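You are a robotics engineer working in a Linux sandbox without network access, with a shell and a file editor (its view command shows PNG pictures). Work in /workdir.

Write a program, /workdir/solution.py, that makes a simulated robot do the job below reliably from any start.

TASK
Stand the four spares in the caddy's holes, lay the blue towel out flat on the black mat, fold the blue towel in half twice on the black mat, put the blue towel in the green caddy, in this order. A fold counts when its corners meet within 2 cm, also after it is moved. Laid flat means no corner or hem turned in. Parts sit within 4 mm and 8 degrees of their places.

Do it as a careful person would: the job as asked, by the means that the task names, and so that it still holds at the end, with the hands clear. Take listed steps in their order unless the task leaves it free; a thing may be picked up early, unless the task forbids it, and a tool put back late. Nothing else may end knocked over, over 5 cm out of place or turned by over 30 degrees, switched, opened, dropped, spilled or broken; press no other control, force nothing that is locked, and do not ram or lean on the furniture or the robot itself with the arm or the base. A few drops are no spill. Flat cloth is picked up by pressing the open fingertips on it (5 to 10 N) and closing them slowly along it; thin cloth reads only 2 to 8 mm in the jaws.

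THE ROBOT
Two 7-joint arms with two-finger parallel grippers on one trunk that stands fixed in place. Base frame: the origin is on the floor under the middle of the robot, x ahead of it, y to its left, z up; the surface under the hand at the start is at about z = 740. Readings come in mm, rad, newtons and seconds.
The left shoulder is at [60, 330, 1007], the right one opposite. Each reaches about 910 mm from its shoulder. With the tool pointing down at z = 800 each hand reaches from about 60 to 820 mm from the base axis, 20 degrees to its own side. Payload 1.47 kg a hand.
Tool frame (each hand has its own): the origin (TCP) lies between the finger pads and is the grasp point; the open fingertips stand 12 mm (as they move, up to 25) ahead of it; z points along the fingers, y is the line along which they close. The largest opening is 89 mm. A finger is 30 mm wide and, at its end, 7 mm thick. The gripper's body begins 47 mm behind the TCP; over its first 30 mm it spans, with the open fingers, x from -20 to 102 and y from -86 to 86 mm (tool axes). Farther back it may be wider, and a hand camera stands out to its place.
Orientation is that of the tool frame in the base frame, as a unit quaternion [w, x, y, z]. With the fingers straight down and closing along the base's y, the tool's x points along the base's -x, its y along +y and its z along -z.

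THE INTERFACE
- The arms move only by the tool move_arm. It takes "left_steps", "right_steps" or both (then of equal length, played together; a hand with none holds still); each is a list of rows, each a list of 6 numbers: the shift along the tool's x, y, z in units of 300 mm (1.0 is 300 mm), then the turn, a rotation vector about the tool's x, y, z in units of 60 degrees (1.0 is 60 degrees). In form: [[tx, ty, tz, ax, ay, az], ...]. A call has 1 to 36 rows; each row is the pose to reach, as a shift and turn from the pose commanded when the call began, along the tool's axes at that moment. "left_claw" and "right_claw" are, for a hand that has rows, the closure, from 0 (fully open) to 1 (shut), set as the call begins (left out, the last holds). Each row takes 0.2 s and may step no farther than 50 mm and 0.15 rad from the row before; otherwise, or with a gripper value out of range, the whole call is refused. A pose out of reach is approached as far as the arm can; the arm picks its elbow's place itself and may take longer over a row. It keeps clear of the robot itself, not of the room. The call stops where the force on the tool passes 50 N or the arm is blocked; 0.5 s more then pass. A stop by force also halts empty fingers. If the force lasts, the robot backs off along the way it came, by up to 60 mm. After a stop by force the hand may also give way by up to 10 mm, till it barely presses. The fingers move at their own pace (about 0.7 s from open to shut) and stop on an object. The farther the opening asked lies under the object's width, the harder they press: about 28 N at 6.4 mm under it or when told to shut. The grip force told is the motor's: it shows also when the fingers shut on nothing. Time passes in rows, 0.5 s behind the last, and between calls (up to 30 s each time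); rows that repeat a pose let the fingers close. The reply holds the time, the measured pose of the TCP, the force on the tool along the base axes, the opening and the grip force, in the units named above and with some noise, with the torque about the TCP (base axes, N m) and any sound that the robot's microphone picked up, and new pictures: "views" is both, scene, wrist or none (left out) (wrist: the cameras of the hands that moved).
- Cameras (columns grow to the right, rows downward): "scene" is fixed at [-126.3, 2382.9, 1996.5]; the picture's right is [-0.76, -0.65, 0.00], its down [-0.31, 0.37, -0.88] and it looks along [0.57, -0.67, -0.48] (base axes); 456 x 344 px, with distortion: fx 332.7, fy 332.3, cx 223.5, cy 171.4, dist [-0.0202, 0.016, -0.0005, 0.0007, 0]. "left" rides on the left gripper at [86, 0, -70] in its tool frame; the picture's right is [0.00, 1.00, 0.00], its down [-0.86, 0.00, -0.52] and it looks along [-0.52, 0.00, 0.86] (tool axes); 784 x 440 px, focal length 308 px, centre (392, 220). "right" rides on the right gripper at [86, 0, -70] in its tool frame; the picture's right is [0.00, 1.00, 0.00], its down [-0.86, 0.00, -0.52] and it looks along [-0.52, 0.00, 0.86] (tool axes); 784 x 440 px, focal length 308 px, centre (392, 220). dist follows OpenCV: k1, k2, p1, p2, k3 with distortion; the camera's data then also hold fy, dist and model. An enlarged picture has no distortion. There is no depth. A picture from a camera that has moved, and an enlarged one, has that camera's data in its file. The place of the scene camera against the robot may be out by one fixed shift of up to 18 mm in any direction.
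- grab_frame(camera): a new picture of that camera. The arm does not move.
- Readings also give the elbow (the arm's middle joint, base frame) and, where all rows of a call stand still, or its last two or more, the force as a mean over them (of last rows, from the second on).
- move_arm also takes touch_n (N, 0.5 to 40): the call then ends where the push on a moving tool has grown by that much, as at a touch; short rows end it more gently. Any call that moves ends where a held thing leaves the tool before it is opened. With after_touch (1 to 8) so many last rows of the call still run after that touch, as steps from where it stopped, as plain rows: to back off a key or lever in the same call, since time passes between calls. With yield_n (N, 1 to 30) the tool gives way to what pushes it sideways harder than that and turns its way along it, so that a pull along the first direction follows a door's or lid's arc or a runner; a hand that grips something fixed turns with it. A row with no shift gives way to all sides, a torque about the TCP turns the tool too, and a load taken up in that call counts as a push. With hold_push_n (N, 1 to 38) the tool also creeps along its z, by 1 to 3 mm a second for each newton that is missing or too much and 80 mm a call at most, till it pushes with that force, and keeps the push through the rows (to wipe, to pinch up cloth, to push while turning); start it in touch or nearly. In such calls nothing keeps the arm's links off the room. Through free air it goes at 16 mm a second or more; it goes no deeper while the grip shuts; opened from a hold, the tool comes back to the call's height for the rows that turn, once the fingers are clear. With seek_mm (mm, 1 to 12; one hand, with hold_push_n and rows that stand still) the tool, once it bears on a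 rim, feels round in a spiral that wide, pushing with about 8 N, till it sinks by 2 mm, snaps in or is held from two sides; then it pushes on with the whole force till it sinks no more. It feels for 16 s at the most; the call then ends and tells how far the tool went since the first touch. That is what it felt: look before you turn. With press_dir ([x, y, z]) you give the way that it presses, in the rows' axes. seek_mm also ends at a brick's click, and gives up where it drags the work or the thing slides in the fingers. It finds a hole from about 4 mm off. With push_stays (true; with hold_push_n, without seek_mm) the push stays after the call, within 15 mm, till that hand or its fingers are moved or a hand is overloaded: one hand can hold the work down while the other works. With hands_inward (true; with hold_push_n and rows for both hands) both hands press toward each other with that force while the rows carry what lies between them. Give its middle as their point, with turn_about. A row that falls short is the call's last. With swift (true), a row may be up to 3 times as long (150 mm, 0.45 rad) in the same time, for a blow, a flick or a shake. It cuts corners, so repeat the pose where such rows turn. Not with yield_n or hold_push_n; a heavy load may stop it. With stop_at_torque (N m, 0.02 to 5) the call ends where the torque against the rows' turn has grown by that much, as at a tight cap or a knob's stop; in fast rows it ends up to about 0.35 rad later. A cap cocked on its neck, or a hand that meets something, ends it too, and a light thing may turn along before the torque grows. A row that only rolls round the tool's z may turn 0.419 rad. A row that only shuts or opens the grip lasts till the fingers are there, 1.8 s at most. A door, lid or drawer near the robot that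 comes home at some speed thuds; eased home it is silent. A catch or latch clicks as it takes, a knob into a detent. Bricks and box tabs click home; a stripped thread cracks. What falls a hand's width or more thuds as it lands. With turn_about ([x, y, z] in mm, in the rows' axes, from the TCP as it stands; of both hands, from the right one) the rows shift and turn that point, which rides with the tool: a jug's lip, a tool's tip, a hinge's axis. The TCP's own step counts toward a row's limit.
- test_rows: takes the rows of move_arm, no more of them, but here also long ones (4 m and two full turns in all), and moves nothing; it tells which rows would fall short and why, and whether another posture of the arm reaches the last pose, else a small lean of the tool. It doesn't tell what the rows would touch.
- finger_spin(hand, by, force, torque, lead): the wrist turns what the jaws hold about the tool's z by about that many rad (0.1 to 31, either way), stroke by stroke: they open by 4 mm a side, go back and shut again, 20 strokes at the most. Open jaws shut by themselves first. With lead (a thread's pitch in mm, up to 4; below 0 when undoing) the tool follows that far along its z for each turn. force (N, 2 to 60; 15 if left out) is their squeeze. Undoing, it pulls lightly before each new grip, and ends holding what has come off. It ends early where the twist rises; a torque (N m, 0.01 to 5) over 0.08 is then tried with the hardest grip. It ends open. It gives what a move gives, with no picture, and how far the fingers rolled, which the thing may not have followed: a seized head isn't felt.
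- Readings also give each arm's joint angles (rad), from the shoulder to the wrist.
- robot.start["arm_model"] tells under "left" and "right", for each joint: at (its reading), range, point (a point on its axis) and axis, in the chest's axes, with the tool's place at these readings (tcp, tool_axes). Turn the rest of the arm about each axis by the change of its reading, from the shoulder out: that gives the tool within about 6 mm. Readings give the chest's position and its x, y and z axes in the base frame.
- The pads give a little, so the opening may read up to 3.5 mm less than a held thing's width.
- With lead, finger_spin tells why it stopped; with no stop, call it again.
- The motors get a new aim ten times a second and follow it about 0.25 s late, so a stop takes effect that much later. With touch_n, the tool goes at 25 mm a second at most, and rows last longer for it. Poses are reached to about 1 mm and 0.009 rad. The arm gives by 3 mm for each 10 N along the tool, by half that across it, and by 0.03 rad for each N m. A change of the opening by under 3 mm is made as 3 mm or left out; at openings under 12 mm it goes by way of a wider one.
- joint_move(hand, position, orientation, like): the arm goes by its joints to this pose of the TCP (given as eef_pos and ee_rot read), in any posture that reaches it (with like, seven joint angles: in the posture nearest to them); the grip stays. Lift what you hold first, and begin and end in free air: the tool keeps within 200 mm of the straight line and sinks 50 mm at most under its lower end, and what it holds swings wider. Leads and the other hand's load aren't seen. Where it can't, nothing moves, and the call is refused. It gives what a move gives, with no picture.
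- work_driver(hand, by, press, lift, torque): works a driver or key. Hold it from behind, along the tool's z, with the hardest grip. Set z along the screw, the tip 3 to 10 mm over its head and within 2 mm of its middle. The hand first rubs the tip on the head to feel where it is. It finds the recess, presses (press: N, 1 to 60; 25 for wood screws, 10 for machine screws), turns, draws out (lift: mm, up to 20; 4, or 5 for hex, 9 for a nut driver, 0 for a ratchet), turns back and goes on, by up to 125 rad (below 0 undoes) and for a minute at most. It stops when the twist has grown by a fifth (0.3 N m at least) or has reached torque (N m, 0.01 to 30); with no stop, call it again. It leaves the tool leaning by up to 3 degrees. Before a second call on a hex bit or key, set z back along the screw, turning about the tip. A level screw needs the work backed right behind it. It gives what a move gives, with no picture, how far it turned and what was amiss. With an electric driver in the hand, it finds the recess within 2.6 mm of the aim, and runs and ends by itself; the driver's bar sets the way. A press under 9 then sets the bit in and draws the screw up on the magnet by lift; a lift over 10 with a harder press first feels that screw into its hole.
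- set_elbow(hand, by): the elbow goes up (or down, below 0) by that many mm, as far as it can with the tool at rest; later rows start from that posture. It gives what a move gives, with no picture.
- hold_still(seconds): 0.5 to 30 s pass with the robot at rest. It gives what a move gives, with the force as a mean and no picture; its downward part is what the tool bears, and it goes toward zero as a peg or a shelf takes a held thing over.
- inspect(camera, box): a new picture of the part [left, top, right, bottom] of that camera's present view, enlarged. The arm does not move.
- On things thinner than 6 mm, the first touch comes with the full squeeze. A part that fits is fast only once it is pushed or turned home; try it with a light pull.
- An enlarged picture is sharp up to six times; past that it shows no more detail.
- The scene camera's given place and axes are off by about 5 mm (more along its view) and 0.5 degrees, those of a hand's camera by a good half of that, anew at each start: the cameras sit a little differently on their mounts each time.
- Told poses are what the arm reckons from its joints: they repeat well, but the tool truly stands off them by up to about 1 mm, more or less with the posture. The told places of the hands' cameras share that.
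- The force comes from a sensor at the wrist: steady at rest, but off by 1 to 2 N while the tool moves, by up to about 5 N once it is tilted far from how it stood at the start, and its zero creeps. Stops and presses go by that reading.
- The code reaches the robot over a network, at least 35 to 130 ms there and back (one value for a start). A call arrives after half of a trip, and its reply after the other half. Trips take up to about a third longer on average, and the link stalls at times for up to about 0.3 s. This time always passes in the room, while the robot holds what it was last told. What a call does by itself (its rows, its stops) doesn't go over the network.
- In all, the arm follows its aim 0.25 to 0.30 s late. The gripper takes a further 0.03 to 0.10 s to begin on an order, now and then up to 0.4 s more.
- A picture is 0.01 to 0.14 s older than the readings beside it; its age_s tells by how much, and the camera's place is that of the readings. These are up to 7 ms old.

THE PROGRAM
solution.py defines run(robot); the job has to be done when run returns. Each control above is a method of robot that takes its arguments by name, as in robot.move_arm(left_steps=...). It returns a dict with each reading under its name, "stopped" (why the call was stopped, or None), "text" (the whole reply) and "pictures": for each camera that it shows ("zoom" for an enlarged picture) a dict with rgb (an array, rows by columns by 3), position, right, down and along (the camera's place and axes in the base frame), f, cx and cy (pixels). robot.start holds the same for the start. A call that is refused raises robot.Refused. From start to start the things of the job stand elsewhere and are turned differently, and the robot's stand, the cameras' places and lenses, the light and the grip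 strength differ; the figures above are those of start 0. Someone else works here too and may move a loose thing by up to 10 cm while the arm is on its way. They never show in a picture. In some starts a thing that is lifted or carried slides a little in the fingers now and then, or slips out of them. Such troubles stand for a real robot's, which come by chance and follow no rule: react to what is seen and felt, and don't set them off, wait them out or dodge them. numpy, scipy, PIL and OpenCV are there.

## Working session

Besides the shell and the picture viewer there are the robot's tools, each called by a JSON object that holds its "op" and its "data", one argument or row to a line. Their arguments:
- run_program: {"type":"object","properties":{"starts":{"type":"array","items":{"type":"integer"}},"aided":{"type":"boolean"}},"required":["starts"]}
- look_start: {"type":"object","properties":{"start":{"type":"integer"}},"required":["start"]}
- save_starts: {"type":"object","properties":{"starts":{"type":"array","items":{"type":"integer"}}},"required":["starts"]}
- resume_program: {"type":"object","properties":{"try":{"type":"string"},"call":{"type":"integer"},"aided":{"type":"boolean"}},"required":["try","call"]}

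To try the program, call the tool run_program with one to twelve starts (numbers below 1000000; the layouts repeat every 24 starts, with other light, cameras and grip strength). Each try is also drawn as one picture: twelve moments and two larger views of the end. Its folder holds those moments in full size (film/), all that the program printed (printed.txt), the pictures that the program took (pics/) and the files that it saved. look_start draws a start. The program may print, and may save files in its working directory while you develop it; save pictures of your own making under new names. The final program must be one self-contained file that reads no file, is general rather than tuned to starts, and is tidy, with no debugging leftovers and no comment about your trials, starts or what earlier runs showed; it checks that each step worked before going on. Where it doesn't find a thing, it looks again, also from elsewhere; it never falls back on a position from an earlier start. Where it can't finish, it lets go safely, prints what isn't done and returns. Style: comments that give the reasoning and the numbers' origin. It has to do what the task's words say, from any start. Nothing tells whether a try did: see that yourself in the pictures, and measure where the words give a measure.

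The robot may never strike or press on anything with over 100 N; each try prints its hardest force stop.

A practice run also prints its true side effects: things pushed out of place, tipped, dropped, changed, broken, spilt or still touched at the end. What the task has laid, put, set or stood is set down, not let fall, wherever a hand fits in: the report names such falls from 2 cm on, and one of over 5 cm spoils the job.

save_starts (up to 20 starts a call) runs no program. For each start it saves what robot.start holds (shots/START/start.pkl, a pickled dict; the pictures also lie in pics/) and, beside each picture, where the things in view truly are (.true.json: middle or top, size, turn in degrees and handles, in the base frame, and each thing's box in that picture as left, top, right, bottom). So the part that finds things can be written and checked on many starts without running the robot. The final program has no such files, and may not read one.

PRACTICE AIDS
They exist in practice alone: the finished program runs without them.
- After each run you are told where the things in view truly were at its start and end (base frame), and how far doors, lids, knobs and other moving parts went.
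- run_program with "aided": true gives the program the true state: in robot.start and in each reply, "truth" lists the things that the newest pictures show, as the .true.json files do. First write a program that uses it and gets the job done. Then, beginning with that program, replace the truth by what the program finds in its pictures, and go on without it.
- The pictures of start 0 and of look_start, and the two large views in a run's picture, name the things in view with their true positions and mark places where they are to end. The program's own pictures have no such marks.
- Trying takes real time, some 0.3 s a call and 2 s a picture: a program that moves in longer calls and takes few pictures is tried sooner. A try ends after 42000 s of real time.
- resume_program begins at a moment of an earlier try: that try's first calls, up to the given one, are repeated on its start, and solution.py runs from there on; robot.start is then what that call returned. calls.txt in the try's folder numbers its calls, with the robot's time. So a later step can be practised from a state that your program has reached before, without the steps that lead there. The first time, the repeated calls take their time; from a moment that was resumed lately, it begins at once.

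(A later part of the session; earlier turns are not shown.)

```bash
cd /workdir; cat > tab.py <<'E'
import json,glob,pickle
for s in range(24):
    th={}
    for c in ['scene','left','right']:
        for t in json.load(open(f'shots/{s}/pics/000_{c}.true.json'))['things']:
            th[t['name']+('T' if 'top' in t else '')]=t
    st=pickle.load(open(f'shots/{s}/start.pkl','rb'))
    print('==',s,st['left_eef_pos'],st['right_eef_pos'],st['chest position'], st['left_ee_rot'],st['right_ee_rot'])
    for k,t in th.items():
        print('   ',k,{a:b for a,b in t.items() if a not in('name','box','tilt','corners')})
E
python3 tab.py; python3 -c "
import numpy,scipy,cv2,PIL;print(numpy.__version__,scipy.__version__,cv2.__version__,PIL.__version__)"; python3 -c "import matplotlib"; python3 -c "import mujoco"; which gcc g++
```

```text
== 0 [450.0, 108.4, 993.3] [518.5, -302.4, 1008.3] [0.1, -0.1, 1007.1] [0.0, 0.0, 1.0, 0.0] [-0.001, 0.0, 1.0, 0.002]
    grease pot {'centre': [671.0, -43.0, 770.0], 'size': [41.0, 41.0, 54.0], 'yaw': -97.0, 'foot_top_z': [743.0, 797.0]}
    oil phial {'centre': [623.0, -106.0, 785.0], 'size': [32.0, 32.0, 84.0], 'yaw': -69.0, 'foot_top_z': [743.0, 827.0]}
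    plug carton {'centre': [727.0, -104.0, 780.0], 'size': [24.0, 24.0, 75.0], 'yaw': -80.0, 'foot_top_z': [743.0, 818.0]}
    tube spanner {'centre': [583.0, -192.0, 778.0], 'size': [22.0, 22.0, 70.0], 'yaw': -89.0, 'foot_top_z': [743.0, 813.0]}
    blue towel {'centre': [727.0, 218.0, 759.0], 'top_z': 798.0, 'own_corners': [[699.0, 221.0, 741.0], [672.0, 152.0, 765.0], [665.0, 182.0, 772.0], [830.0, 277.0, 741.0]], 'lies_open': 0.23}
    black matT {'top': [690.0, -85.0, 743.0], 'size': [390.0, 370.0], 'yaw': -90.0}
    green caddyT {'top': [648.0, -405.0, 744.0], 'size': [178.0, 236.0], 'yaw': -90.0}
    green caddy {'centre': [675.0, -405.0, 757.0], 'size': [186.0, 300.0, 34.0], 'yaw': -90.0, 'foot_top_z': [740.0, 774.0]}
== 1 [437.8, 149.5, 999.8] [399.7, -232.8, 1052.6] [0.1, -0.0, 1007.1] [0.0, 0.0, 1.0, 0.0] [0.0, 0.0, 1.0, 0.0]
    grease pot {'centre': [620.0, -47.0, 770.0], 'size': [41.0, 41.0, 54.0], 'yaw': -89.0, 'foot_top_z': [743.0, 797.0]}
    oil phial {'centre': [707.0, -102.0, 785.0], 'size': [32.0, 32.0, 84.0], 'yaw': -69.0, 'foot_top_z': [743.0, 827.0]}
    plug carton {'centre': [709.0, -173.0, 780.0], 'size': [24.0, 24.0, 75.0], 'yaw': -66.0, 'foot_top_z': [743.0, 818.0]}
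    tube spanner {'centre': [586.0, -175.0, 778.0], 'size': [22.0, 22.0, 70.0], 'yaw': -71.0, 'foot_top_z': [743.0, 813.0]}
    blue towel {'centre': [727.0, 218.0, 759.0], 'top_z': 798.0, 'own_corners': [[699.0, 221.0, 741.0], [672.0, 152.0, 765.0], [665.0, 182.0, 772.0], [830.0, 277.0, 741.0]], 'lies_open': 0.23}
    black matT {'top': [690.0, -85.0, 743.0], 'size': [390.0, 370.0], 'yaw': -90.0}
    green caddyT {'top': [648.0, -405.0, 744.0], 'size': [178.0, 236.0], 'yaw': -90.0}
== 2 [379.6, 97.6, 1082.5] [480.8, -224.4, 1005.4] [-0.0, -0.1, 1007.0] [0.0, 0.0, 1.0, 0.0] [0.0, 0.0, 1.0, 0.0]
    grease pot {'centre': [667.0, 8.0, 770.0], 'size': [41.0, 41.0, 54.0], 'yaw': -114.0, 'foot_top_z': [743.0, 797.0]}
    oil phial {'centre': [695.0, -90.0, 785.0], 'size': [32.0, 32.0, 84.0], 'yaw': -99.0, 'foot_top_z': [743.0, 827.0]}
    plug carton {'centre': [683.0, -198.0, 780.0], 'size': [24.0, 24.0, 75.0], 'yaw': -113.0, 'foot_top_z': [743.0, 818.0]}
    tube spanner {'centre': [627.0, -121.0, 778.0], 'size': [22.0, 22.0, 70.0], 'yaw': -95.0, 'foot_top_z': [743.0, 813.0]}
    blue towel {'centre': [727.0, 218.0, 759.0], 'top_z': 798.0, 'own_corners': [[699.0, 221.0, 741.0], [672.0, 152.0, 765.0], [665.0, 182.0, 772.0], [830.0, 277.0, 741.0]], 'lies_open': 0.23}
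    black matT {'top': [690.0, -85.0, 743.0], 'size': [390.0, 370.0], 'yaw': -90.0}
    green caddyT {'top': [648.0, -405.0, 744.0], 'size': [178.0, 236.0], 'yaw': -90.0}
    green caddy {'centre': [675.0, -405.0, 757.0], 'size': [186.0, 300.0, 34.0], 'yaw': -90.0, 'foot_top_z': [740.0, 774.0]}
== 3 [453.9, 89.0, 1002.6] [459.7, -271.7, 1023.9] [-0.1, -0.2, 1007.0] [0.001, -0.001, 1.0, 0.0] [0.0, -0.001, 1.0, 0.0]
    grease pot {'centre': [676.0, -16.0, 770.0], 'size': [41.0, 41.0, 54.0], 'yaw': -111.0, 'foot_top_z': [743.0, 797.0]}
    oil phial {'centre': [718.0, -226.0, 785.0], 'size': [32.0, 32.0, 84.0], 'yaw': -101.0, 'foot_top_z': [743.0, 827.0]}
    plug carton {'centre': [743.0, -152.0, 780.0], 'size': [24.0, 24.0, 75.0], 'yaw': -83.0, 'foot_top_z': [743.0, 818.0]}
    tube spanner {'centre': [608.0, -121.0, 778.0], 'size': [22.0, 22.0, 70.0], 'yaw': -63.0, 'foot_top_z': [743.0, 813.0]}
    blue towel {'centre': [727.0, 218.0, 759.0], 'top_z': 798.0, 'own_corners': [[699.0, 221.0, 741.0], [672.0, 152.0, 765.0], [665.0, 182.0, 772.0], [830.0, 277.0, 741.0]], 'lies_open': 0.23}
    black matT {'top': [690.0, -85.0, 743.0], 'size': [390.0, 370.0], 'yaw': -90.0}
    green caddyT {'top': [648.0, -405.0, 744.0], 'size': [178.0, 236.0], 'yaw': -90.0}
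    green caddy {'centre': [675.0, -405.0, 757.0], 'size': [186.0, 300.0, 34.0], 'yaw': -90.0, 'foot_top_z': [740.0, 774.0]}
== 4 [451.1, 103.2, 1027.2] [390.7, -248.5, 1066.0] [0.0, 0.1, 1007.1] [0.0, 0.0, 1.0, 0.0] [0.0, 0.002, 1.0, 0.001]
    grease pot {'centre': [662.0, -25.0, 770.0], 'size': [41.0, 41.0, 54.0], 'yaw': -92.0, 'foot_top_z': [743.0, 797.0]}
    oil phial {'centre': [657.0, -200.0, 785.0], 'size': [32.0, 32.0, 84.0], 'yaw': -98.0, 'foot_top_z': [743.0, 827.0]}
    plug carton {'centre': [725.0, -171.0, 780.0], 'size': [24.0, 24.0, 75.0], 'yaw': -102.0, 'foot_top_z': [743.0, 818.0]}
    tube spanner {'centre': [599.0, -175.0, 778.0], 'size': [22.0, 22.0, 70.0], 'yaw': -108.0, 'foot_top_z': [743.0, 813.0]}
    blue towel {'centre': [727.0, 218.0, 759.0], 'top_z': 798.0, 'own_corners': [[699.0, 221.0, 741.0], [672.0, 152.0, 765.0], [665.0, 182.0, 772.0], [830.0, 277.0, 741.0]], 'lies_open': 0.23}
    black matT {'top': [690.0, -85.0, 743.0], 'size': [390.0, 370.0], 'yaw': -90.0}
    green caddyT {'top': [648.0, -405.0, 744.0], 'size': [178.0, 236.0], 'yaw': -90.0}
== 5 [445.7, 124.7, 1058.8] [531.6, -369.8, 1003.3] [0.1, -0.2, 1007.0] [-0.001, 0.0, 1.0, 0.001] [0.0, -0.001, 1.0, 0.0]
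    grease pot {'centre': [641.0, -32.0, 770.0], 'size': [41.0, 41.0, 54.0], 'yaw': -106.0, 'foot_top_z': [743.0, 797.0]}
    oil phial {'centre': [735.0, -223.0, 785.0], 'size': [32.0, 32.0, 84.0], 'yaw': -78.0, 'foot_top_z': [743.0, 827.0]}
    plug carton {'centre': [659.0, -211.0, 780.0], 'size': [24.0, 24.0, 75.0], 'yaw': -124.0, 'foot_top_z': [743.0, 818.0]}
    tube spanner {'centre': [610.0, -180.0, 778.0], 'size': [22.0, 22.0, 70.0], 'yaw': -96.0, 'foot_top_z': [743.0, 813.0]}
    blue towel {'centre': [727.0, 218.0, 759.0], 'top_z': 798.0, 'own_corners': [[699.0, 221.0, 741.0], [672.0, 152.0, 765.0], [665.0, 182.0, 772.0], [830.0, 277.0, 741.0]], 'lies_open': 0.23}
    black matT {'top': [690.0, -85.0, 743.0], 'size': [390.0, 370.0], 'yaw': -90.0}
    green caddyT {'top': [648.0, -405.0, 744.0], 'size': [178.0, 236.0], 'yaw': -90.0}
    green caddy {'centre': [675.0, -405.0, 757.0], 'size': [186.0, 300.0, 34.0], 'yaw': -90.0, 'foot_top_z': [740.0, 774.0]}
== 6 [432.2, 165.2, 1025.9] [419.1, -195.1, 1014.6] [0.2, 0.2, 1006.8] [0.0, 0.0, 1.0, 0.0] [-0.001, 0.0, 1.0, -0.001]
    grease pot {'centre': [555.0, -72.0, 770.0], 'size': [41.0, 41.0, 54.0], 'yaw': -118.0, 'foot_top_z': [743.0, 797.0]}
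    oil phial {'centre': [700.0, -113.0, 785.0], 'size': [32.0, 32.0, 84.0], 'yaw': -92.0, 'foot_top_z': [743.0, 827.0]}
    plug carton {'centre': [671.0, -229.0, 780.0], 'size': [24.0, 24.0, 75.0], 'yaw': -71.0, 'foot_top_z': [743.0, 818.0]}
    tube spanner {'centre': [614.0, -135.0, 778.0], 'size': [22.0, 22.0, 70.0], 'yaw': -111.0, 'foot_top_z': [743.0, 813.0]}
    blue towel {'centre': [727.0, 218.0, 759.0], 'top_z': 798.0, 'own_corners': [[699.0, 221.0, 741.0], [672.0, 152.0, 765.0], [665.0, 182.0, 772.0], [830.0, 277.0, 741.0]], 'lies_open': 0.23}
    black matT {'top': [690.0, -85.0, 743.0], 'size': [390.0, 370.0], 'yaw': -90.0}
    green caddyT {'top': [648.0, -405.0, 744.0], 'size': [178.0, 236.0], 'yaw': -90.0}
== 7 [434.3, 160.5, 1036.0] [395.3, -240.2, 1073.6] [-0.1, -0.0, 1007.0] [0.0, -0.001, 1.0, 0.001] [0.0, 0.0, 1.0, 0.0]
    grease pot {'centre': [581.0, -98.0, 770.0], 'size': [41.0, 41.0, 54.0], 'yaw': -98.0, 'foot_top_z': [743.0, 797.0]}
    oil phial {'centre': [753.0, -174.0, 785.0], 'size': [32.0, 32.0, 84.0], 'yaw': -130.0, 'foot_top_z': [743.0, 827.0]}
    plug carton {'centre': [671.0, -171.0, 780.0], 'size': [24.0, 24.0, 75.0], 'yaw': -115.0, 'foot_top_z': [743.0, 818.0]}
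    tube spanner {'centre': [697.0, -227.0, 778.0], 'size': [22.0, 22.0, 70.0], 'yaw': -89.0, 'foot_top_z': [743.0, 813.0]}
    blue towel {'centre': [727.0, 218.0, 759.0], 'top_z': 798.0, 'own_corners': [[699.0, 221.0, 741.0], [672.0, 152.0, 765.0], [665.0, 182.0, 772.0], [830.0, 277.0, 741.0]], 'lies_open': 0.23}
    black matT {'top': [690.0, -85.0, 743.0], 'size': [390.0, 370.0], 'yaw': -90.0}
    green caddyT {'top': [648.0, -405.0, 744.0], 'size': [178.0, 236.0], 'yaw': -90.0}
== 8 [381.6, 89.6, 1074.1] [395.7, -239.6, 1078.5] [0.1, -0.0, 1007.1] [0.002, 0.001, 1.0, 0.0] [0.0, 0.0, 1.0, 0.0]
    grease pot {'centre': [600.0, -59.0, 770.0], 'size': [41.0, 41.0, 54.0], 'yaw': -120.0, 'foot_top_z': [743.0, 797.0]}
    oil phial {'centre': [727.0, -76.0, 785.0], 'size': [32.0, 32.0, 84.0], 'yaw': -116.0, 'foot_top_z': [743.0, 827.0]}
    plug carton {'centre': [649.0, -213.0, 780.0], 'size': [24.0, 24.0, 75.0], 'yaw': -61.0, 'foot_top_z': [743.0, 818.0]}
    tube spanner {'centre': [727.0, -166.0, 778.0], 'size': [22.0, 22.0, 70.0], 'yaw': -106.0, 'foot_top_z': [743.0, 813.0]}
    blue towel {'centre': [727.0, 218.0, 759.0], 'top_z': 798.0, 'own_corners': [[699.0, 221.0, 741.0], [672.0, 152.0, 765.0], [665.0, 182.0, 772.0], [830.0, 277.0, 741.0]], 'lies_open': 0.23}
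    black matT {'top': [690.0, -85.0, 743.0], 'size': [390.0, 370.0], 'yaw': -90.0}
    green caddyT {'top': [648.0, -405.0, 744.0], 'size': [178.0, 236.0], 'yaw': -90.0}
== 9 [366.5, 137.8, 1078.6] [434.6, -310.0, 1032.1] [-0.1, 0.1, 1007.0] [0.0, 0.0, 1.0, 0.0] [0.0, 0.0, 1.0, 0.0]
    grease pot {'centre': [625.0, -60.0, 770.0], 'size': [41.0, 41.0, 54.0], 'yaw': -82.0, 'foot_top_z': [743.0, 797.0]}
    oil phial {'centre': [658.0, -211.0, 785.0], 'size': [32.0, 32.0, 84.0], 'yaw': -69.0, 'foot_top_z': [743.0, 827.0]}
    plug carton {'centre': [749.0, -152.0, 780.0], 'size': [24.0, 24.0, 75.0], 'yaw': -126.0, 'foot_top_z': [743.0, 818.0]}
    tube spanner {'centre': [579.0, -140.0, 778.0], 'size': [22.0, 22.0, 70.0], 'yaw': -103.0, 'foot_top_z': [743.0, 813.0]}
    blue towel {'centre': [727.0, 218.0, 759.0], 'top_z': 798.0, 'own_corners': [[699.0, 221.0, 741.0], [672.0, 152.0, 765.0], [665.0, 182.0, 772.0], [830.0, 277.0, 741.0]], 'lies_open': 0.23}
    black matT {'top': [690.0, -85.0, 743.0], 'size': [390.0, 370.0], 'yaw': -90.0}
    green caddyT {'top': [648.0, -405.0, 744.0], 'size': [178.0, 236.0], 'yaw': -90.0}
    green caddy {'centre': [675.0, -405.0, 757.0], 'size': [186.0, 300.0, 34.0], 'yaw': -90.0, 'foot_top_z': [740.0, 774.0]}
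== 10 [382.4, 84.1, 1070.4] [404.8, -222.4, 1058.3] [-0.1, -0.2, 1006.9] [0.0, 0.0, 1.0, 0.0] [0.0, -0.002, 1.0, -0.002]
    grease pot {'centre': [580.0, -43.0, 770.0], 'size': [41.0, 41.0, 54.0], 'yaw': -114.0, 'foot_top_z': [743.0, 797.0]}
    oil phial {'centre': [715.0, -149.0, 785.0], 'size': [32.0, 32.0, 84.0], 'yaw': -63.0, 'foot_top_z': [743.0, 827.0]}
    plug carton {'centre': [651.0, -173.0, 780.0], 'size': [24.0, 24.0, 75.0], 'yaw': -59.0, 'foot_top_z': [743.0, 818.0]}
    tube spanner {'centre': [736.0, -233.0, 778.0], 'size': [22.0, 22.0, 70.0], 'yaw': -70.0, 'foot_top_z': [743.0, 813.0]}
    blue towel {'centre': [727.0, 218.0, 759.0], 'top_z': 798.0, 'own_corners': [[699.0, 221.0, 741.0], [672.0, 152.0, 765.0], [665.0, 182.0, 772.0], [830.0, 277.0, 741.0]], 'lies_open': 0.23}
    black matT {'top': [690.0, -85.0, 743.0], 'size': [390.0, 370.0], 'yaw': -90.0}
    green caddyT {'top': [648.0, -405.0, 744.0], 'size': [178.0, 236.0], 'yaw': -90.0}
== 11 [492.1, 89.3, 1039.3] [409.4, -215.0, 1086.7] [0.1, 0.1, 1007.0] [0.0, 0.0, 1.0, 0.0] [0.001, -0.001, 1.0, -0.001]
    grease pot {'centre': [678.0, -50.0, 770.0], 'size': [41.0, 41.0, 54.0], 'yaw': -74.0, 'foot_top_z': [743.0, 797.0]}
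    oil phial {'centre': [619.0, -136.0, 785.0], 'size': [32.0, 32.0, 84.0], 'yaw': -127.0, 'foot_top_z': [743.0, 827.0]}
    plug carton {'centre': [670.0, -190.0, 780.0], 'size': [24.0, 24.0, 75.0], 'yaw': -69.0, 'foot_top_z': [743.0, 818.0]}
    tube spanner {'centre': [716.0, -227.0, 778.0], 'size': [22.0, 22.0, 70.0], 'yaw': -114.0, 'foot_top_z': [743.0, 813.0]}
    blue towel {'centre': [727.0, 218.0, 759.0], 'top_z': 798.0, 'own_corners': [[699.0, 221.0, 741.0], [672.0, 152.0, 765.0], [665.0, 182.0, 772.0], [830.0, 277.0, 741.0]], 'lies_open': 0.23}
    black matT {'top': [690.0, -85.0, 743.0], 'size': [390.0, 370.0], 'yaw': -90.0}
    green caddyT {'top': [648.0, -405.0, 744.0], 'size': [178.0, 236.0], 'yaw': -90.0}
== 12 [376.2, 108.0, 1069.8] [442.5, -298.4, 1007.4] [-0.1, -0.0, 1006.9] [-0.001, 0.0, 1.0, 0.001] [-0.001, 0.001, 1.0, 0.0]
    grease pot {'centre': [648.0, -10.0, 770.0], 'size': [41.0, 41.0, 54.0], 'yaw': -77.0, 'foot_top_z': [743.0, 797.0]}
    oil phial {'centre': [664.0, -164.0, 785.0], 'size': [32.0, 32.0, 84.0], 'yaw': -119.0, 'foot_top_z': [743.0, 827.0]}
    plug carton {'centre': [730.0, -109.0, 780.0], 'size': [24.0, 24.0, 75.0], 'yaw': -80.0, 'foot_top_z': [743.0, 818.0]}
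    tube spanner {'centre': [748.0, -243.0, 778.0], 'size': [22.0, 22.0, 70.0], 'yaw': -121.0, 'foot_top_z': [743.0, 813.0]}
    blue towel {'centre': [727.0, 218.0, 759.0], 'top_z': 798.0, 'own_corners': [[699.0, 221.0, 741.0], [672.0, 152.0, 765.0], [665.0, 182.0, 772.0], [830.0, 277.0, 741.0]], 'lies_open': 0.23}
    black matT {'top': [690.0, -85.0, 743.0], 'size': [390.0, 370.0], 'yaw': -90.0}
    green caddyT {'top': [648.0, -405.0, 744.0], 'size': [178.0, 236.0], 'yaw': -90.0}
    green caddy {'centre': [675.0, -405.0, 757.0], 'size': [186.0, 300.0, 34.0], 'yaw': -90.0, 'foot_top_z': [740.0, 774.0]}
== 13 [371.8, 123.5, 1080.3] [506.0, -270.2, 992.6] [-0.2, -0.2, 1007.0] [0.0, 0.002, 1.0, 0.001] [0.0, 0.0, 1.0, 0.0]
    grease pot {'centre': [549.0, -110.0, 770.0], 'size': [41.0, 41.0, 54.0], 'yaw': -76.0, 'foot_top_z': [743.0, 797.0]}
    oil phial {'centre': [658.0, -90.0, 785.0], 'size': [32.0, 32.0, 84.0], 'yaw': -52.0, 'foot_top_z': [743.0, 827.0]}
    plug carton {'centre': [740.0, -156.0, 780.0], 'size': [24.0, 24.0, 75.0], 'yaw': -106.0, 'foot_top_z': [743.0, 818.0]}
    tube spanner {'centre': [743.0, -228.0, 778.0], 'size': [22.0, 22.0, 70.0], 'yaw': -115.0, 'foot_top_z': [743.0, 813.0]}
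    blue towel {'centre': [727.0, 218.0, 759.0], 'top_z': 798.0, 'own_corners': [[699.0, 221.0, 741.0], [672.0, 152.0, 765.0], [665.0, 182.0, 772.0], [830.0, 277.0, 741.0]], 'lies_open': 0.23}
    black matT {'top': [690.0, -85.0, 743.0], 'size': [390.0, 370.0], 'yaw': -90.0}
    green caddyT {'top': [648.0, -405.0, 744.0], 'size': [178.0, 236.0], 'yaw': -90.0}
    green caddy {'centre': [675.0, -405.0, 757.0], 'size': [186.0, 300.0, 34.0], 'yaw': -90.0, 'foot_top_z': [740.0, 774.0]}
== 14 [446.4, 122.6, 1058.3] [395.8, -239.7, 1039.7] [-0.1, -0.1, 1007.0] [0.0, -0.001, 1.0, 0.0] [-0.001, 0.0, 1.0, 0.0]
    grease pot {'centre': [602.0, -81.0, 770.0], 'size': [41.0, 41.0, 54.0], 'yaw': -89.0, 'foot_top_z': [743.0, 797.0]}
    oil phial {'centre': [722.0, -229.0, 785.0], 'size': [32.0, 32.0, 84.0], 'yaw': -69.0, 'foot_top_z': [743.0, 827.0]}
    plug carton {'centre': [634.0, -165.0, 780.0], 'size': [24.0, 24.0, 75.0], 'yaw': -53.0, 'foot_top_z': [743.0, 818.0]}
    tube spanner {'centre': [594.0, -220.0, 778.0], 'size': [22.0, 22.0, 70.0], 'yaw': -66.0, 'foot_top_z': [743.0, 813.0]}
    blue towel {'centre': [727.0, 218.0, 759.0], 'top_z': 798.0, 'own_corners': [[699.0, 221.0, 741.0], [672.0, 152.0, 765.0], [665.0, 182.0, 772.0], [830.0, 277.0, 741.0]], 'lies_open': 0.23}
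    black matT {'top': [690.0, -85.0, 743.0], 'size': [390.0, 370.0], 'yaw': -90.0}
    green caddyT {'top': [648.0, -405.0, 744.0], 'size': [178.0, 236.0], 'yaw': -90.0}
== 15 [439.6, 144.8, 1002.9] [441.0, -301.4, 1009.5] [-0.1, 0.1, 1007.0] [0.0, 0.001, 1.0, 0.0] [0.0, 0.0, 1.0, 0.0]
    grease pot {'centre': [712.0, -32.0, 770.0], 'size': [41.0, 41.0, 54.0], 'yaw': -89.0, 'foot_top_z': [743.0, 797.0]}
    oil phial {'centre': [611.0, -135.0, 785.0], 'size': [32.0, 32.0, 84.0], 'yaw': -79.0, 'foot_top_z': [743.0, 827.0]}
    plug carton {'centre': [726.0, -142.0, 780.0], 'size': [24.0, 24.0, 75.0], 'yaw': -99.0, 'foot_top_z': [743.0, 818.0]}
    tube spanner {'centre': [703.0, -223.0, 778.0], 'size': [22.0, 22.0, 70.0], 'yaw': -125.0, 'foot_top_z': [743.0, 813.0]}
    blue towel {'centre': [727.0, 218.0, 759.0], 'top_z': 798.0, 'own_corners': [[699.0, 221.0, 741.0], [672.0, 152.0, 765.0], [665.0, 182.0, 772.0], [830.0, 277.0, 741.0]], 'lies_open': 0.23}
    black matT {'top': [690.0, -85.0, 743.0], 'size': [390.0, 370.0], 'yaw': -90.0}
    green caddyT {'top': [648.0, -405.0, 744.0], 'size': [178.0, 236.0], 'yaw': -90.0}
    green caddy {'centre': [675.0, -405.0, 757.0], 'size': [186.0, 300.0, 34.0], 'yaw': -90.0, 'foot_top_z': [740.0, 774.0]}
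== 16 [382.8, 84.5, 1084.3] [385.2, -256.8, 1059.7] [-0.1, -0.1, 1006.9] [0.001, 0.0, 1.0, 0.0] [0.0, 0.0, 1.0, 0.0]
    grease pot {'centre': [586.0, -29.0, 770.0], 'size': [41.0, 41.0, 54.0], 'yaw': -60.0, 'foot_top_z': [743.0, 797.0]}
    oil phial {'centre': [626.0, -98.0, 785.0], 'size': [32.0, 32.0, 84.0], 'yaw': -75.0, 'foot_top_z': [743.0, 827.0]}
    plug carton {'centre': [687.0, -224.0, 780.0], 'size': [24.0, 24.0, 75.0], 'yaw': -81.0, 'foot_top_z': [743.0, 818.0]}
    tube spanner {'centre': [734.0, -140.0, 778.0], 'size': [22.0, 22.0, 70.0], 'yaw': -128.0, 'foot_top_z': [743.0, 813.0]}
    blue towel {'centre': [727.0, 218.0, 759.0], 'top_z': 798.0, 'own_corners': [[699.0, 221.0, 741.0], [672.0, 152.0, 765.0], [665.0, 182.0, 772.0], [830.0, 277.0, 741.0]], 'lies_open': 0.23}
    black matT {'top': [690.0, -85.0, 743.0], 'size': [390.0, 370.0], 'yaw': -90.0}
    green caddyT {'top': [648.0, -405.0, 744.0], 'size': [178.0, 236.0], 'yaw': -90.0}
== 17 [445.2, 126.9, 1017.9] [418.7, -196.9, 1066.1] [0.1, 0.0, 1006.9] [0.0, 0.0, 1.0, 0.0] [0.0, 0.0, 1.0, 0.0]
    grease pot {'centre': [589.0, -27.0, 770.0], 'size': [41.0, 41.0, 54.0], 'yaw': -93.0, 'foot_top_z': [743.0, 797.0]}
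    oil phial {'centre': [714.0, -96.0, 785.0], 'size': [32.0, 32.0, 84.0], 'yaw': -78.0, 'foot_top_z': [743.0, 827.0]}
    plug carton {'centre': [695.0, -189.0, 780.0], 'size': [24.0, 24.0, 75.0], 'yaw': -120.0, 'foot_top_z': [743.0, 818.0]}
    tube spanner {'centre': [689.0, -240.0, 778.0], 'size': [22.0, 22.0, 70.0], 'yaw': -114.0, 'foot_top_z': [743.0, 813.0]}
    blue towel {'centre': [727.0, 218.0, 759.0], 'top_z': 798.0, 'own_corners': [[699.0, 221.0, 741.0], [672.0, 152.0, 765.0], [665.0, 182.0, 772.0], [830.0, 277.0, 741.0]], 'lies_open': 0.23}
    black matT {'top': [690.0, -85.0, 743.0], 'size': [390.0, 370.0], 'yaw': -90.0}
    green caddyT {'top': [648.0, -405.0, 744.0], 'size': [178.0, 236.0], 'yaw': -90.0}
== 18 [451.4, 102.9, 1026.6] [499.9, -326.7, 1038.2] [0.2, -0.1, 1006.9] [0.001, 0.0, 1.0, 0.0] [0.0, 0.0, 1.0, 0.0]
    grease pot {'centre': [747.0, -139.0, 770.0], 'size': [41.0, 41.0, 54.0], 'yaw': -97.0, 'foot_top_z': [743.0, 797.0]}
    oil phial {'centre': [660.0, -145.0, 785.0], 'size': [32.0, 32.0, 84.0], 'yaw': -76.0, 'foot_top_z': [743.0, 827.0]}
    plug carton {'centre': [686.0, -212.0, 780.0], 'size': [24.0, 24.0, 75.0], 'yaw': -85.0, 'foot_top_z': [743.0, 818.0]}
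    tube spanner {'centre': [609.0, -142.0, 778.0], 'size': [22.0, 22.0, 70.0], 'yaw': -120.0, 'foot_top_z': [743.0, 813.0]}
    blue towel {'centre': [727.0, 218.0, 759.0], 'top_z': 798.0, 'own_corners': [[699.0, 221.0, 741.0], [672.0, 152.0, 765.0], [665.0, 182.0, 772.0], [830.0, 277.0, 741.0]], 'lies_open': 0.23}
    black matT {'top': [690.0, -85.0, 743.0], 'size': [390.0, 370.0], 'yaw': -90.0}
    green caddyT {'top': [648.0, -405.0, 744.0], 'size': [178.0, 236.0], 'yaw': -90.0}
    green caddy {'centre': [675.0, -405.0, 757.0], 'size': [186.0, 300.0, 34.0], 'yaw': -90.0, 'foot_top_z': [740.0, 774.0]}
== 19 [452.2, 98.6, 1052.3] [389.9, -249.9, 1055.0] [-0.2, 0.1, 1007.0] [0.0, 0.0, 1.0, 0.0] [0.001, 0.0, 1.0, 0.0]
    grease pot {'centre': [679.0, -54.0, 770.0], 'size': [41.0, 41.0, 54.0], 'yaw': -61.0, 'foot_top_z': [743.0, 797.0]}
    oil phial {'centre': [674.0, -121.0, 785.0], 'size': [32.0, 32.0, 84.0], 'yaw': -125.0, 'foot_top_z': [743.0, 827.0]}
    plug carton {'centre': [685.0, -195.0, 780.0], 'size': [24.0, 24.0, 75.0], 'yaw': -120.0, 'foot_top_z': [743.0, 818.0]}
    tube spanner {'centre': [608.0, -235.0, 778.0], 'size': [22.0, 22.0, 70.0], 'yaw': -90.0, 'foot_top_z': [743.0, 813.0]}
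    blue towel {'centre': [727.0, 218.0, 759.0], 'top_z': 798.0, 'own_corners': [[699.0, 221.0, 741.0], [672.0, 152.0, 765.0], [665.0, 182.0, 772.0], [830.0, 277.0, 741.0]], 'lies_open': 0.23}
    black matT {'top': [690.0, -85.0, 743.0], 'size': [390.0, 370.0], 'yaw': -90.0}
    green caddyT {'top': [648.0, -405.0, 744.0], 'size': [178.0, 236.0], 'yaw': -90.0}
== 20 [442.4, 135.5, 1035.7] [434.7, -310.6, 1014.4] [-0.1, -0.1, 1006.7] [0.0, 0.0, 1.0, 0.0] [0.001, 0.0, 1.0, 0.0]
    grease pot {'centre': [593.0, -143.0, 770.0], 'size': [41.0, 41.0, 54.0], 'yaw': -111.0, 'foot_top_z': [743.0, 797.0]}
    oil phial {'centre': [715.0, -130.0, 785.0], 'size': [32.0, 32.0, 84.0], 'yaw': -65.0, 'foot_top_z': [743.0, 827.0]}
    plug carton {'centre': [743.0, -186.0, 780.0], 'size': [24.0, 24.0, 75.0], 'yaw': -61.0, 'foot_top_z': [743.0, 818.0]}
    tube spanner {'centre': [590.0, -204.0, 778.0], 'size': [22.0, 22.0, 70.0], 'yaw': -57.0, 'foot_top_z': [743.0, 813.0]}
    blue towel {'centre': [727.0, 218.0, 759.0], 'top_z': 798.0, 'own_corners': [[699.0, 221.0, 741.0], [672.0, 152.0, 765.0], [665.0, 182.0, 772.0], [830.0, 277.0, 741.0]], 'lies_open': 0.23}
    black matT {'top': [690.0, -85.0, 743.0], 'size': [390.0, 370.0], 'yaw': -90.0}
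    green caddyT {'top': [648.0, -405.0, 744.0], 'size': [178.0, 236.0], 'yaw': -90.0}
    green caddy {'centre': [675.0, -405.0, 757.0], 'size': [186.0, 300.0, 34.0], 'yaw': -90.0, 'foot_top_z': [740.0, 774.0]}
== 21 [448.1, 114.6, 980.4] [383.9, -257.8, 1084.5] [0.1, 0.1, 1007.1] [0.0, -0.001, 1.0, 0.0] [0.001, -0.002, 1.0, 0.0]
    grease pot {'centre': [597.0, -22.0, 770.0], 'size': [41.0, 41.0, 54.0], 'yaw': -73.0, 'foot_top_z': [743.0, 797.0]}
    oil phial {'centre': [684.0, -98.0, 785.0], 'size': [32.0, 32.0, 84.0], 'yaw': -107.0, 'foot_top_z': [743.0, 827.0]}
    plug carton {'centre': [639.0, -207.0, 780.0], 'size': [24.0, 24.0, 75.0], 'yaw': -96.0, 'foot_top_z': [743.0, 818.0]}
    tube spanner {'centre': [749.0, -205.0, 778.0], 'size': [22.0, 22.0, 70.0], 'yaw': -53.0, 'foot_top_z': [743.0, 813.0]}
    blue towel {'centre': [727.0, 218.0, 759.0], 'top_z': 798.0, 'own_corners': [[699.0, 221.0, 741.0], [672.0, 152.0, 765.0], [665.0, 182.0, 772.0], [830.0, 277.0, 741.0]], 'lies_open': 0.23}
    black matT {'top': [690.0, -85.0, 743.0], 'size': [390.0, 370.0], 'yaw': -90.0}
    green caddyT {'top': [648.0, -405.0, 744.0], 'size': [178.0, 236.0], 'yaw': -90.0}
== 22 [383.8, 77.6, 1083.2] [412.7, -208.9, 1052.9] [-0.0, 0.0, 1007.1] [0.0, 0.001, 1.0, 0.001] [0.0, 0.0, 1.0, 0.0]
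    grease pot {'centre': [664.0, -43.0, 770.0], 'size': [41.0, 41.0, 54.0], 'yaw': -50.0, 'foot_top_z': [743.0, 797.0]}
    oil phial {'centre': [722.0, -187.0, 785.0], 'size': [32.0, 32.0, 84.0], 'yaw': -96.0, 'foot_top_z': [743.0, 827.0]}
    plug carton {'centre': [649.0, -165.0, 780.0], 'size': [24.0, 24.0, 75.0], 'yaw': -115.0, 'foot_top_z': [743.0, 818.0]}
    tube spanner {'centre': [636.0, -214.0, 778.0], 'size': [22.0, 22.0, 70.0], 'yaw': -108.0, 'foot_top_z': [743.0, 813.0]}
    blue towel {'centre': [727.0, 218.0, 759.0], 'top_z': 798.0, 'own_corners': [[699.0, 221.0, 741.0], [672.0, 152.0, 765.0], [665.0, 182.0, 772.0], [830.0, 277.0, 741.0]], 'lies_open': 0.23}
    black matT {'top': [690.0, -85.0, 743.0], 'size': [390.0, 370.0], 'yaw': -90.0}
    green caddyT {'top': [648.0, -405.0, 744.0], 'size': [178.0, 236.0], 'yaw': -90.0}
== 23 [438.3, 148.7, 1040.0] [488.8, -292.6, 985.7] [-0.2, -0.1, 1007.0] [0.0, 0.0, 1.0, 0.0] [0.0, 0.001, 1.0, 0.0]
    grease pot {'centre': [605.0, -60.0, 770.0], 'size': [41.0, 41.0, 54.0], 'yaw': -112.0, 'foot_top_z': [743.0, 797.0]}
    oil phial {'centre': [683.0, -120.0, 785.0], 'size': [32.0, 32.0, 84.0], 'yaw': -62.0, 'foot_top_z': [743.0, 827.0]}
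    plug carton {'centre': [679.0, -190.0, 780.0], 'size': [24.0, 24.0, 75.0], 'yaw': -114.0, 'foot_top_z': [743.0, 818.0]}
    tube spanner {'centre': [659.0, -234.0, 778.0], 'size': [22.0, 22.0, 70.0], 'yaw': -102.0, 'foot_top_z': [743.0, 813.0]}
    blue towel {'centre': [727.0, 218.0, 759.0], 'top_z': 798.0, 'own_corners': [[699.0, 221.0, 741.0], [672.0, 152.0, 765.0], [665.0, 182.0, 772.0], [830.0, 277.0, 741.0]], 'lies_open': 0.23}
    black matT {'top': [690.0, -85.0, 743.0], 'size': [390.0, 370.0], 'yaw': -90.0}
    green caddyT {'top': [648.0, -405.0, 744.0], 'size': [178.0, 236.0], 'yaw': -90.0}
    green caddy {'centre': [675.0, -405.0, 757.0], 'size': [186.0, 300.0, 34.0], 'yaw': -90.0, 'foot_top_z': [740.0, 774.0]}
2.3.5 1.16.1 4.12.0 12.3.0Traceback (most recent call last):
  File "<string>", line 1, in <module>
    import matplotlib
ModuleNotFoundError: No module named 'matplotlib'
which: no gcc in (/usr/local/sbin:/usr/local/bin:/usr/sbin:/usr/bin:/sbin:/bin)
which: no g++ in (/usr/local/sbin:/usr/local/bin:/usr/sbin:/usr/bin:/sbin:/bin)
```

View /tmp/m_left.png

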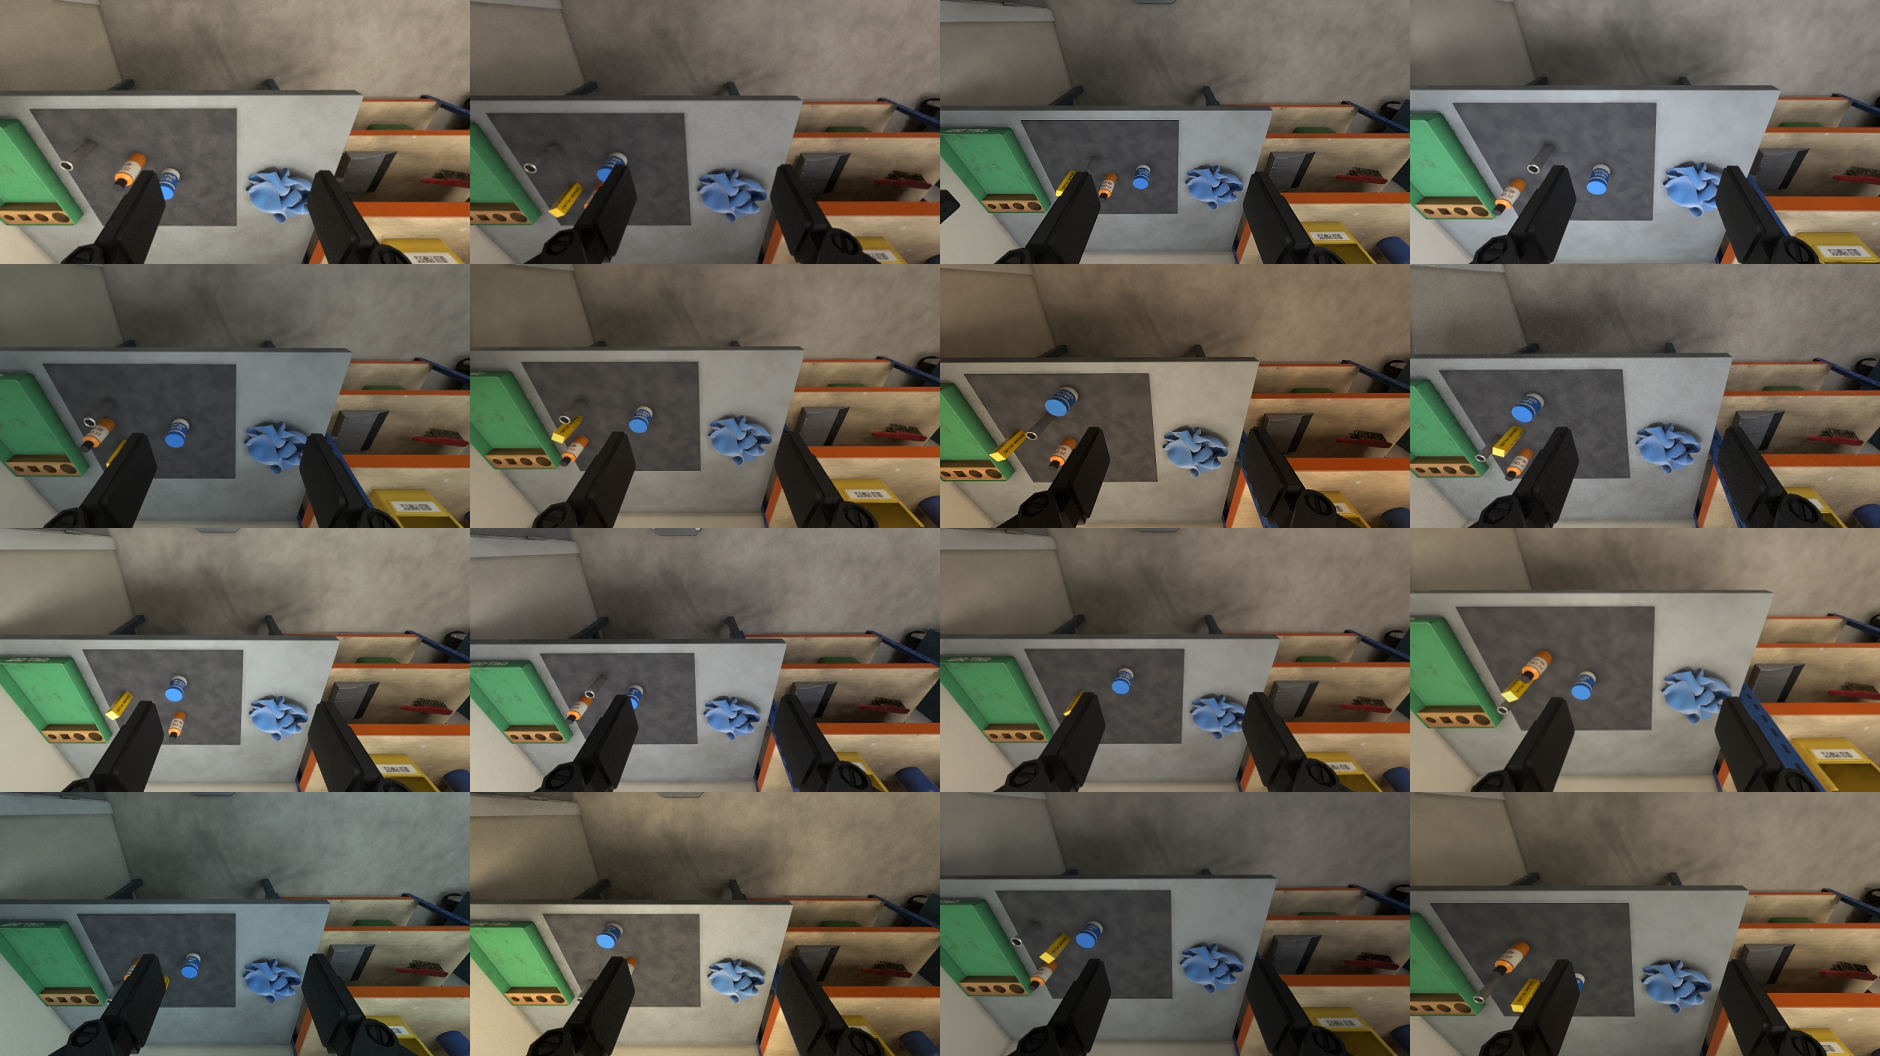

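View /tmp/m_right.png

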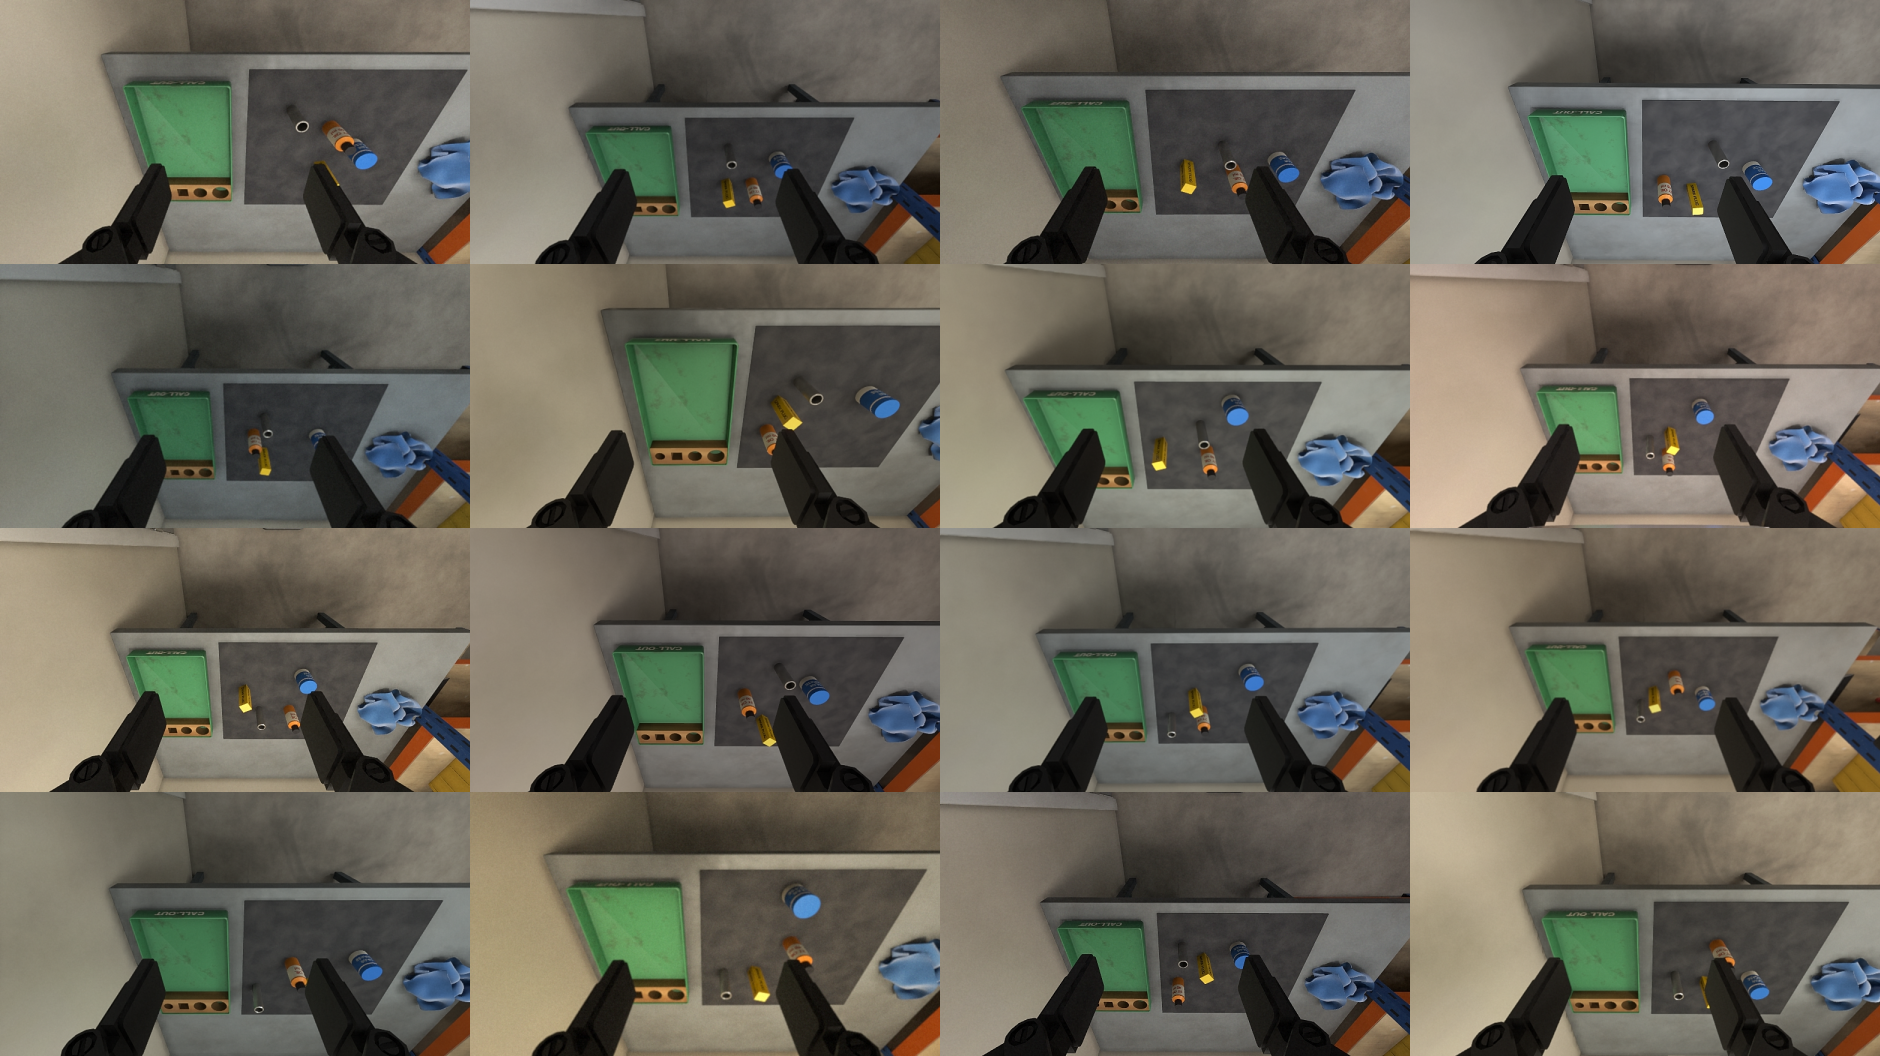

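```bash
mkdir -p /workdir/dev; cd /workdir/dev; cat > viz.py <<'E'
import cv2,numpy as np,json,glob,os
def load(p):
    d=json.load(open(p.replace('.png','.json')))
    d={k:(np.array(v,float) if isinstance(v,list) else v) for k,v in d.items()}
    d['rgb']=cv2.imread(p)[:,:,::-1].copy()
    return d
def proj(c,P):
    d=np.asarray(P,float)-c['position']; z=d@c['along']
    return np.stack([c['cx']+c['f']*(d@c['right'])/z, c['cy']+c['f']*(d@c['down'])/z],-1)
def ray(c,uv):
    uv=np.asarray(uv,float)
    return c['along']+((uv[...,0]-c['cx'])/c['f'])[...,None]*c['right']+((uv[...,1]-c['cy'])/c['f'])[...,None]*c['down']
def onz(c,uv,z):
    r=ray(c,uv); return c['position']+r*((z-c['position'][2])/r[...,2])[...,None]
def ortho(c,z,x0,x1,y0,y1,s=1.0,grid=50):
    # top = far x, left = +y
    xs=np.arange(x1,x0,-1/s); ys=np.arange(y1,y0,-1/s)
    X,Y=np.meshgrid(xs,ys,indexing='ij')
    uv=proj(c,np.stack([X,Y,np.full_like(X,z)],-1)).astype(np.float32)
    im=cv2.remap(c['rgb'],uv[...,0],uv[...,1],cv2.INTER_CUBIC)[:,:,::-1].copy()
    if grid:
        for x in range(int(np.ceil(x0/grid)*grid),int(x1)+1,grid):
            r=int((x1-x)*s); cv2.line(im,(0,r),(8,r),(0,255,255)); cv2.putText(im,str(x),(10,r+4),0,0.4,(0,255,255))
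            for y in range(int(np.ceil(y0/grid)*grid),int(y1)+1,grid):
                cv2.circle(im,(int((y1-y)*s),r),1,(0,0,255),-1)
        for y in range(int(np.ceil(y0/grid)*grid),int(y1)+1,grid):
            q=int((y1-y)*s); cv2.putText(im,str(y),(q-12,12),0,0.4,(0,255,255))
    return im
def sheet(paths,out,cols=3,scale=0.6,label=True):
    ims=[]
    for p in paths:
        im=cv2.imread(p) if isinstance(p,str) else p
        W,H=int(784*scale),int(440*scale)
        k=min(W/im.shape[1],H/im.shape[0]); im=cv2.resize(im,None,fx=k,fy=k,interpolation=cv2.INTER_AREA)
        o=np.zeros((H,W,3),np.uint8); o[:min(H,im.shape[0]),:min(W,im.shape[1])]=im[:H,:W]
        if label and isinstance(p,str): cv2.putText(o,os.path.basename(p)[:-4],(3,12),0,0.45,(0,255,255))
        ims.append(o)
    while len(ims)%cols: ims.append(np.zeros_like(ims[0]))
    cv2.imwrite(out,np.vstack([np.hstack(ims[i:i+cols]) for i in range(0,len(ims),cols)]))
E
python3 - <<'E'
from viz import *
a=ortho(load('../shots/8/pics/000_left.png'),740,400,1150,-650,600,0.8,100)
b=ortho(load('../shots/5/pics/000_right.png'),740,400,1150,-650,600,0.8,100)
cv2.imwrite('/tmp/o.png',np.vstack([a,b]))
im=cv2.imread('../shots/8/pics/000_scene.png')[60:260,230:456]
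cv2.imwrite('/tmp/s.png',cv2.resize(im,None,fx=4,fy=4,interpolation=cv2.INTER_CUBIC))
E
for s in 0 1 2 3 4; do cat ../shots/$s/pics/000_scene.json; echo;  cat ../shots/$s/pics/000_left.json; echo; done
```

```text
{"position": [-126.3, 2382.9, 1996.5], "right": [-0.7631, -0.6463, 0.0], "down": [-0.3113, 0.3676, -0.8764], "along": [0.5664, -0.6688, -0.4817], "f": 332.7, "cx": 223.5, "cy": 171.4, "fy": 332.3, "dist": [-0.0202, 0.016, -0.0005, 0.0007, 0], "model": "radial", "age_s": 0.042}
{"position": [364.3, 109.3, 1063.9], "right": [-0.0003, 1.0, -0.0003], "down": [0.8566, 0.0004, 0.516], "along": [0.516, -0.0001, -0.8566], "f": 307.7, "cx": 392.0, "cy": 220.0, "age_s": 0.044}
{"position": [336.9, 1876.5, 2289.9], "right": [-0.7536, -0.6574, 0.0], "down": [-0.5102, 0.5848, -0.6307], "along": [0.4146, -0.4752, -0.7761], "f": 276.6, "cx": 223.5, "cy": 171.4, "fy": 276.3, "dist": [-0.0202, 0.016, -0.0005, 0.0007, 0], "model": "radial", "age_s": 0.104}
{"position": [352.6, 150.3, 1070.5], "right": [0.0005, 1.0, 0.0004], "down": [0.8561, -0.0006, 0.5167], "along": [0.5167, 0.0001, -0.8561], "f": 307.7, "cx": 392.0, "cy": 220.0, "age_s": 0.117}
{"position": [-219.0, 2175.5, 2218.8], "right": [-0.6742, -0.7385, 0.0], "down": [-0.4285, 0.3912, -0.8145], "along": [0.6015, -0.5492, -0.5802], "f": 335.1, "cx": 223.5, "cy": 171.4, "fy": 334.7, "dist": [-0.0202, 0.016, -0.0005, 0.0007, 0], "model": "radial", "age_s": 0.044}
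{"position": [293.8, 98.2, 1153.1], "right": [-0.0008, 1.0, 0.0019], "down": [0.8554, -0.0002, 0.518], "along": [0.518, 0.002, -0.8554], "f": 307.7, "cx": 392.0, "cy": 220.0, "age_s": 0.024}
{"position": [269.7, 2049.7, 2076.8], "right": [-0.7543, -0.6566, 0.0], "down": [-0.434, 0.4985, -0.7504], "along": [0.4927, -0.566, -0.6609], "f": 281.0, "cx": 223.5, "cy": 171.4, "fy": 280.6, "dist": [-0.0202, 0.016, -0.0005, 0.0007, 0], "model": "radial", "age_s": 0.085}
{"position": [368.2, 89.8, 1073.1], "right": [-0.0021, 1.0, -0.0004], "down": [0.8552, 0.002, 0.5184], "along": [0.5184, 0.0007, -0.8552], "f": 307.7, "cx": 392.0, "cy": 220.0, "age_s": 0.034}
{"position": [160.9, -303.5, 2271.4], "right": [0.7359, -0.677, 0.0], "down": [-0.5581, -0.6066, -0.5662], "along": [0.3833, 0.4167, -0.8243], "f": 213.7, "cx": 223.5, "cy": 171.4, "fy": 213.4, "dist": [-0.0202, 0.016, -0.0005, 0.0007, 0], "model": "radial", "age_s": 0.015}
{"position": [365.4, 104.3, 1097.9], "right": [-0.0007, 1.0, 0.0006], "down": [0.8558, 0.0004, 0.5174], "along": [0.5174, 0.0008, -0.8558], "f": 307.7, "cx": 392.0, "cy": 220.0, "age_s": 0.018}
```

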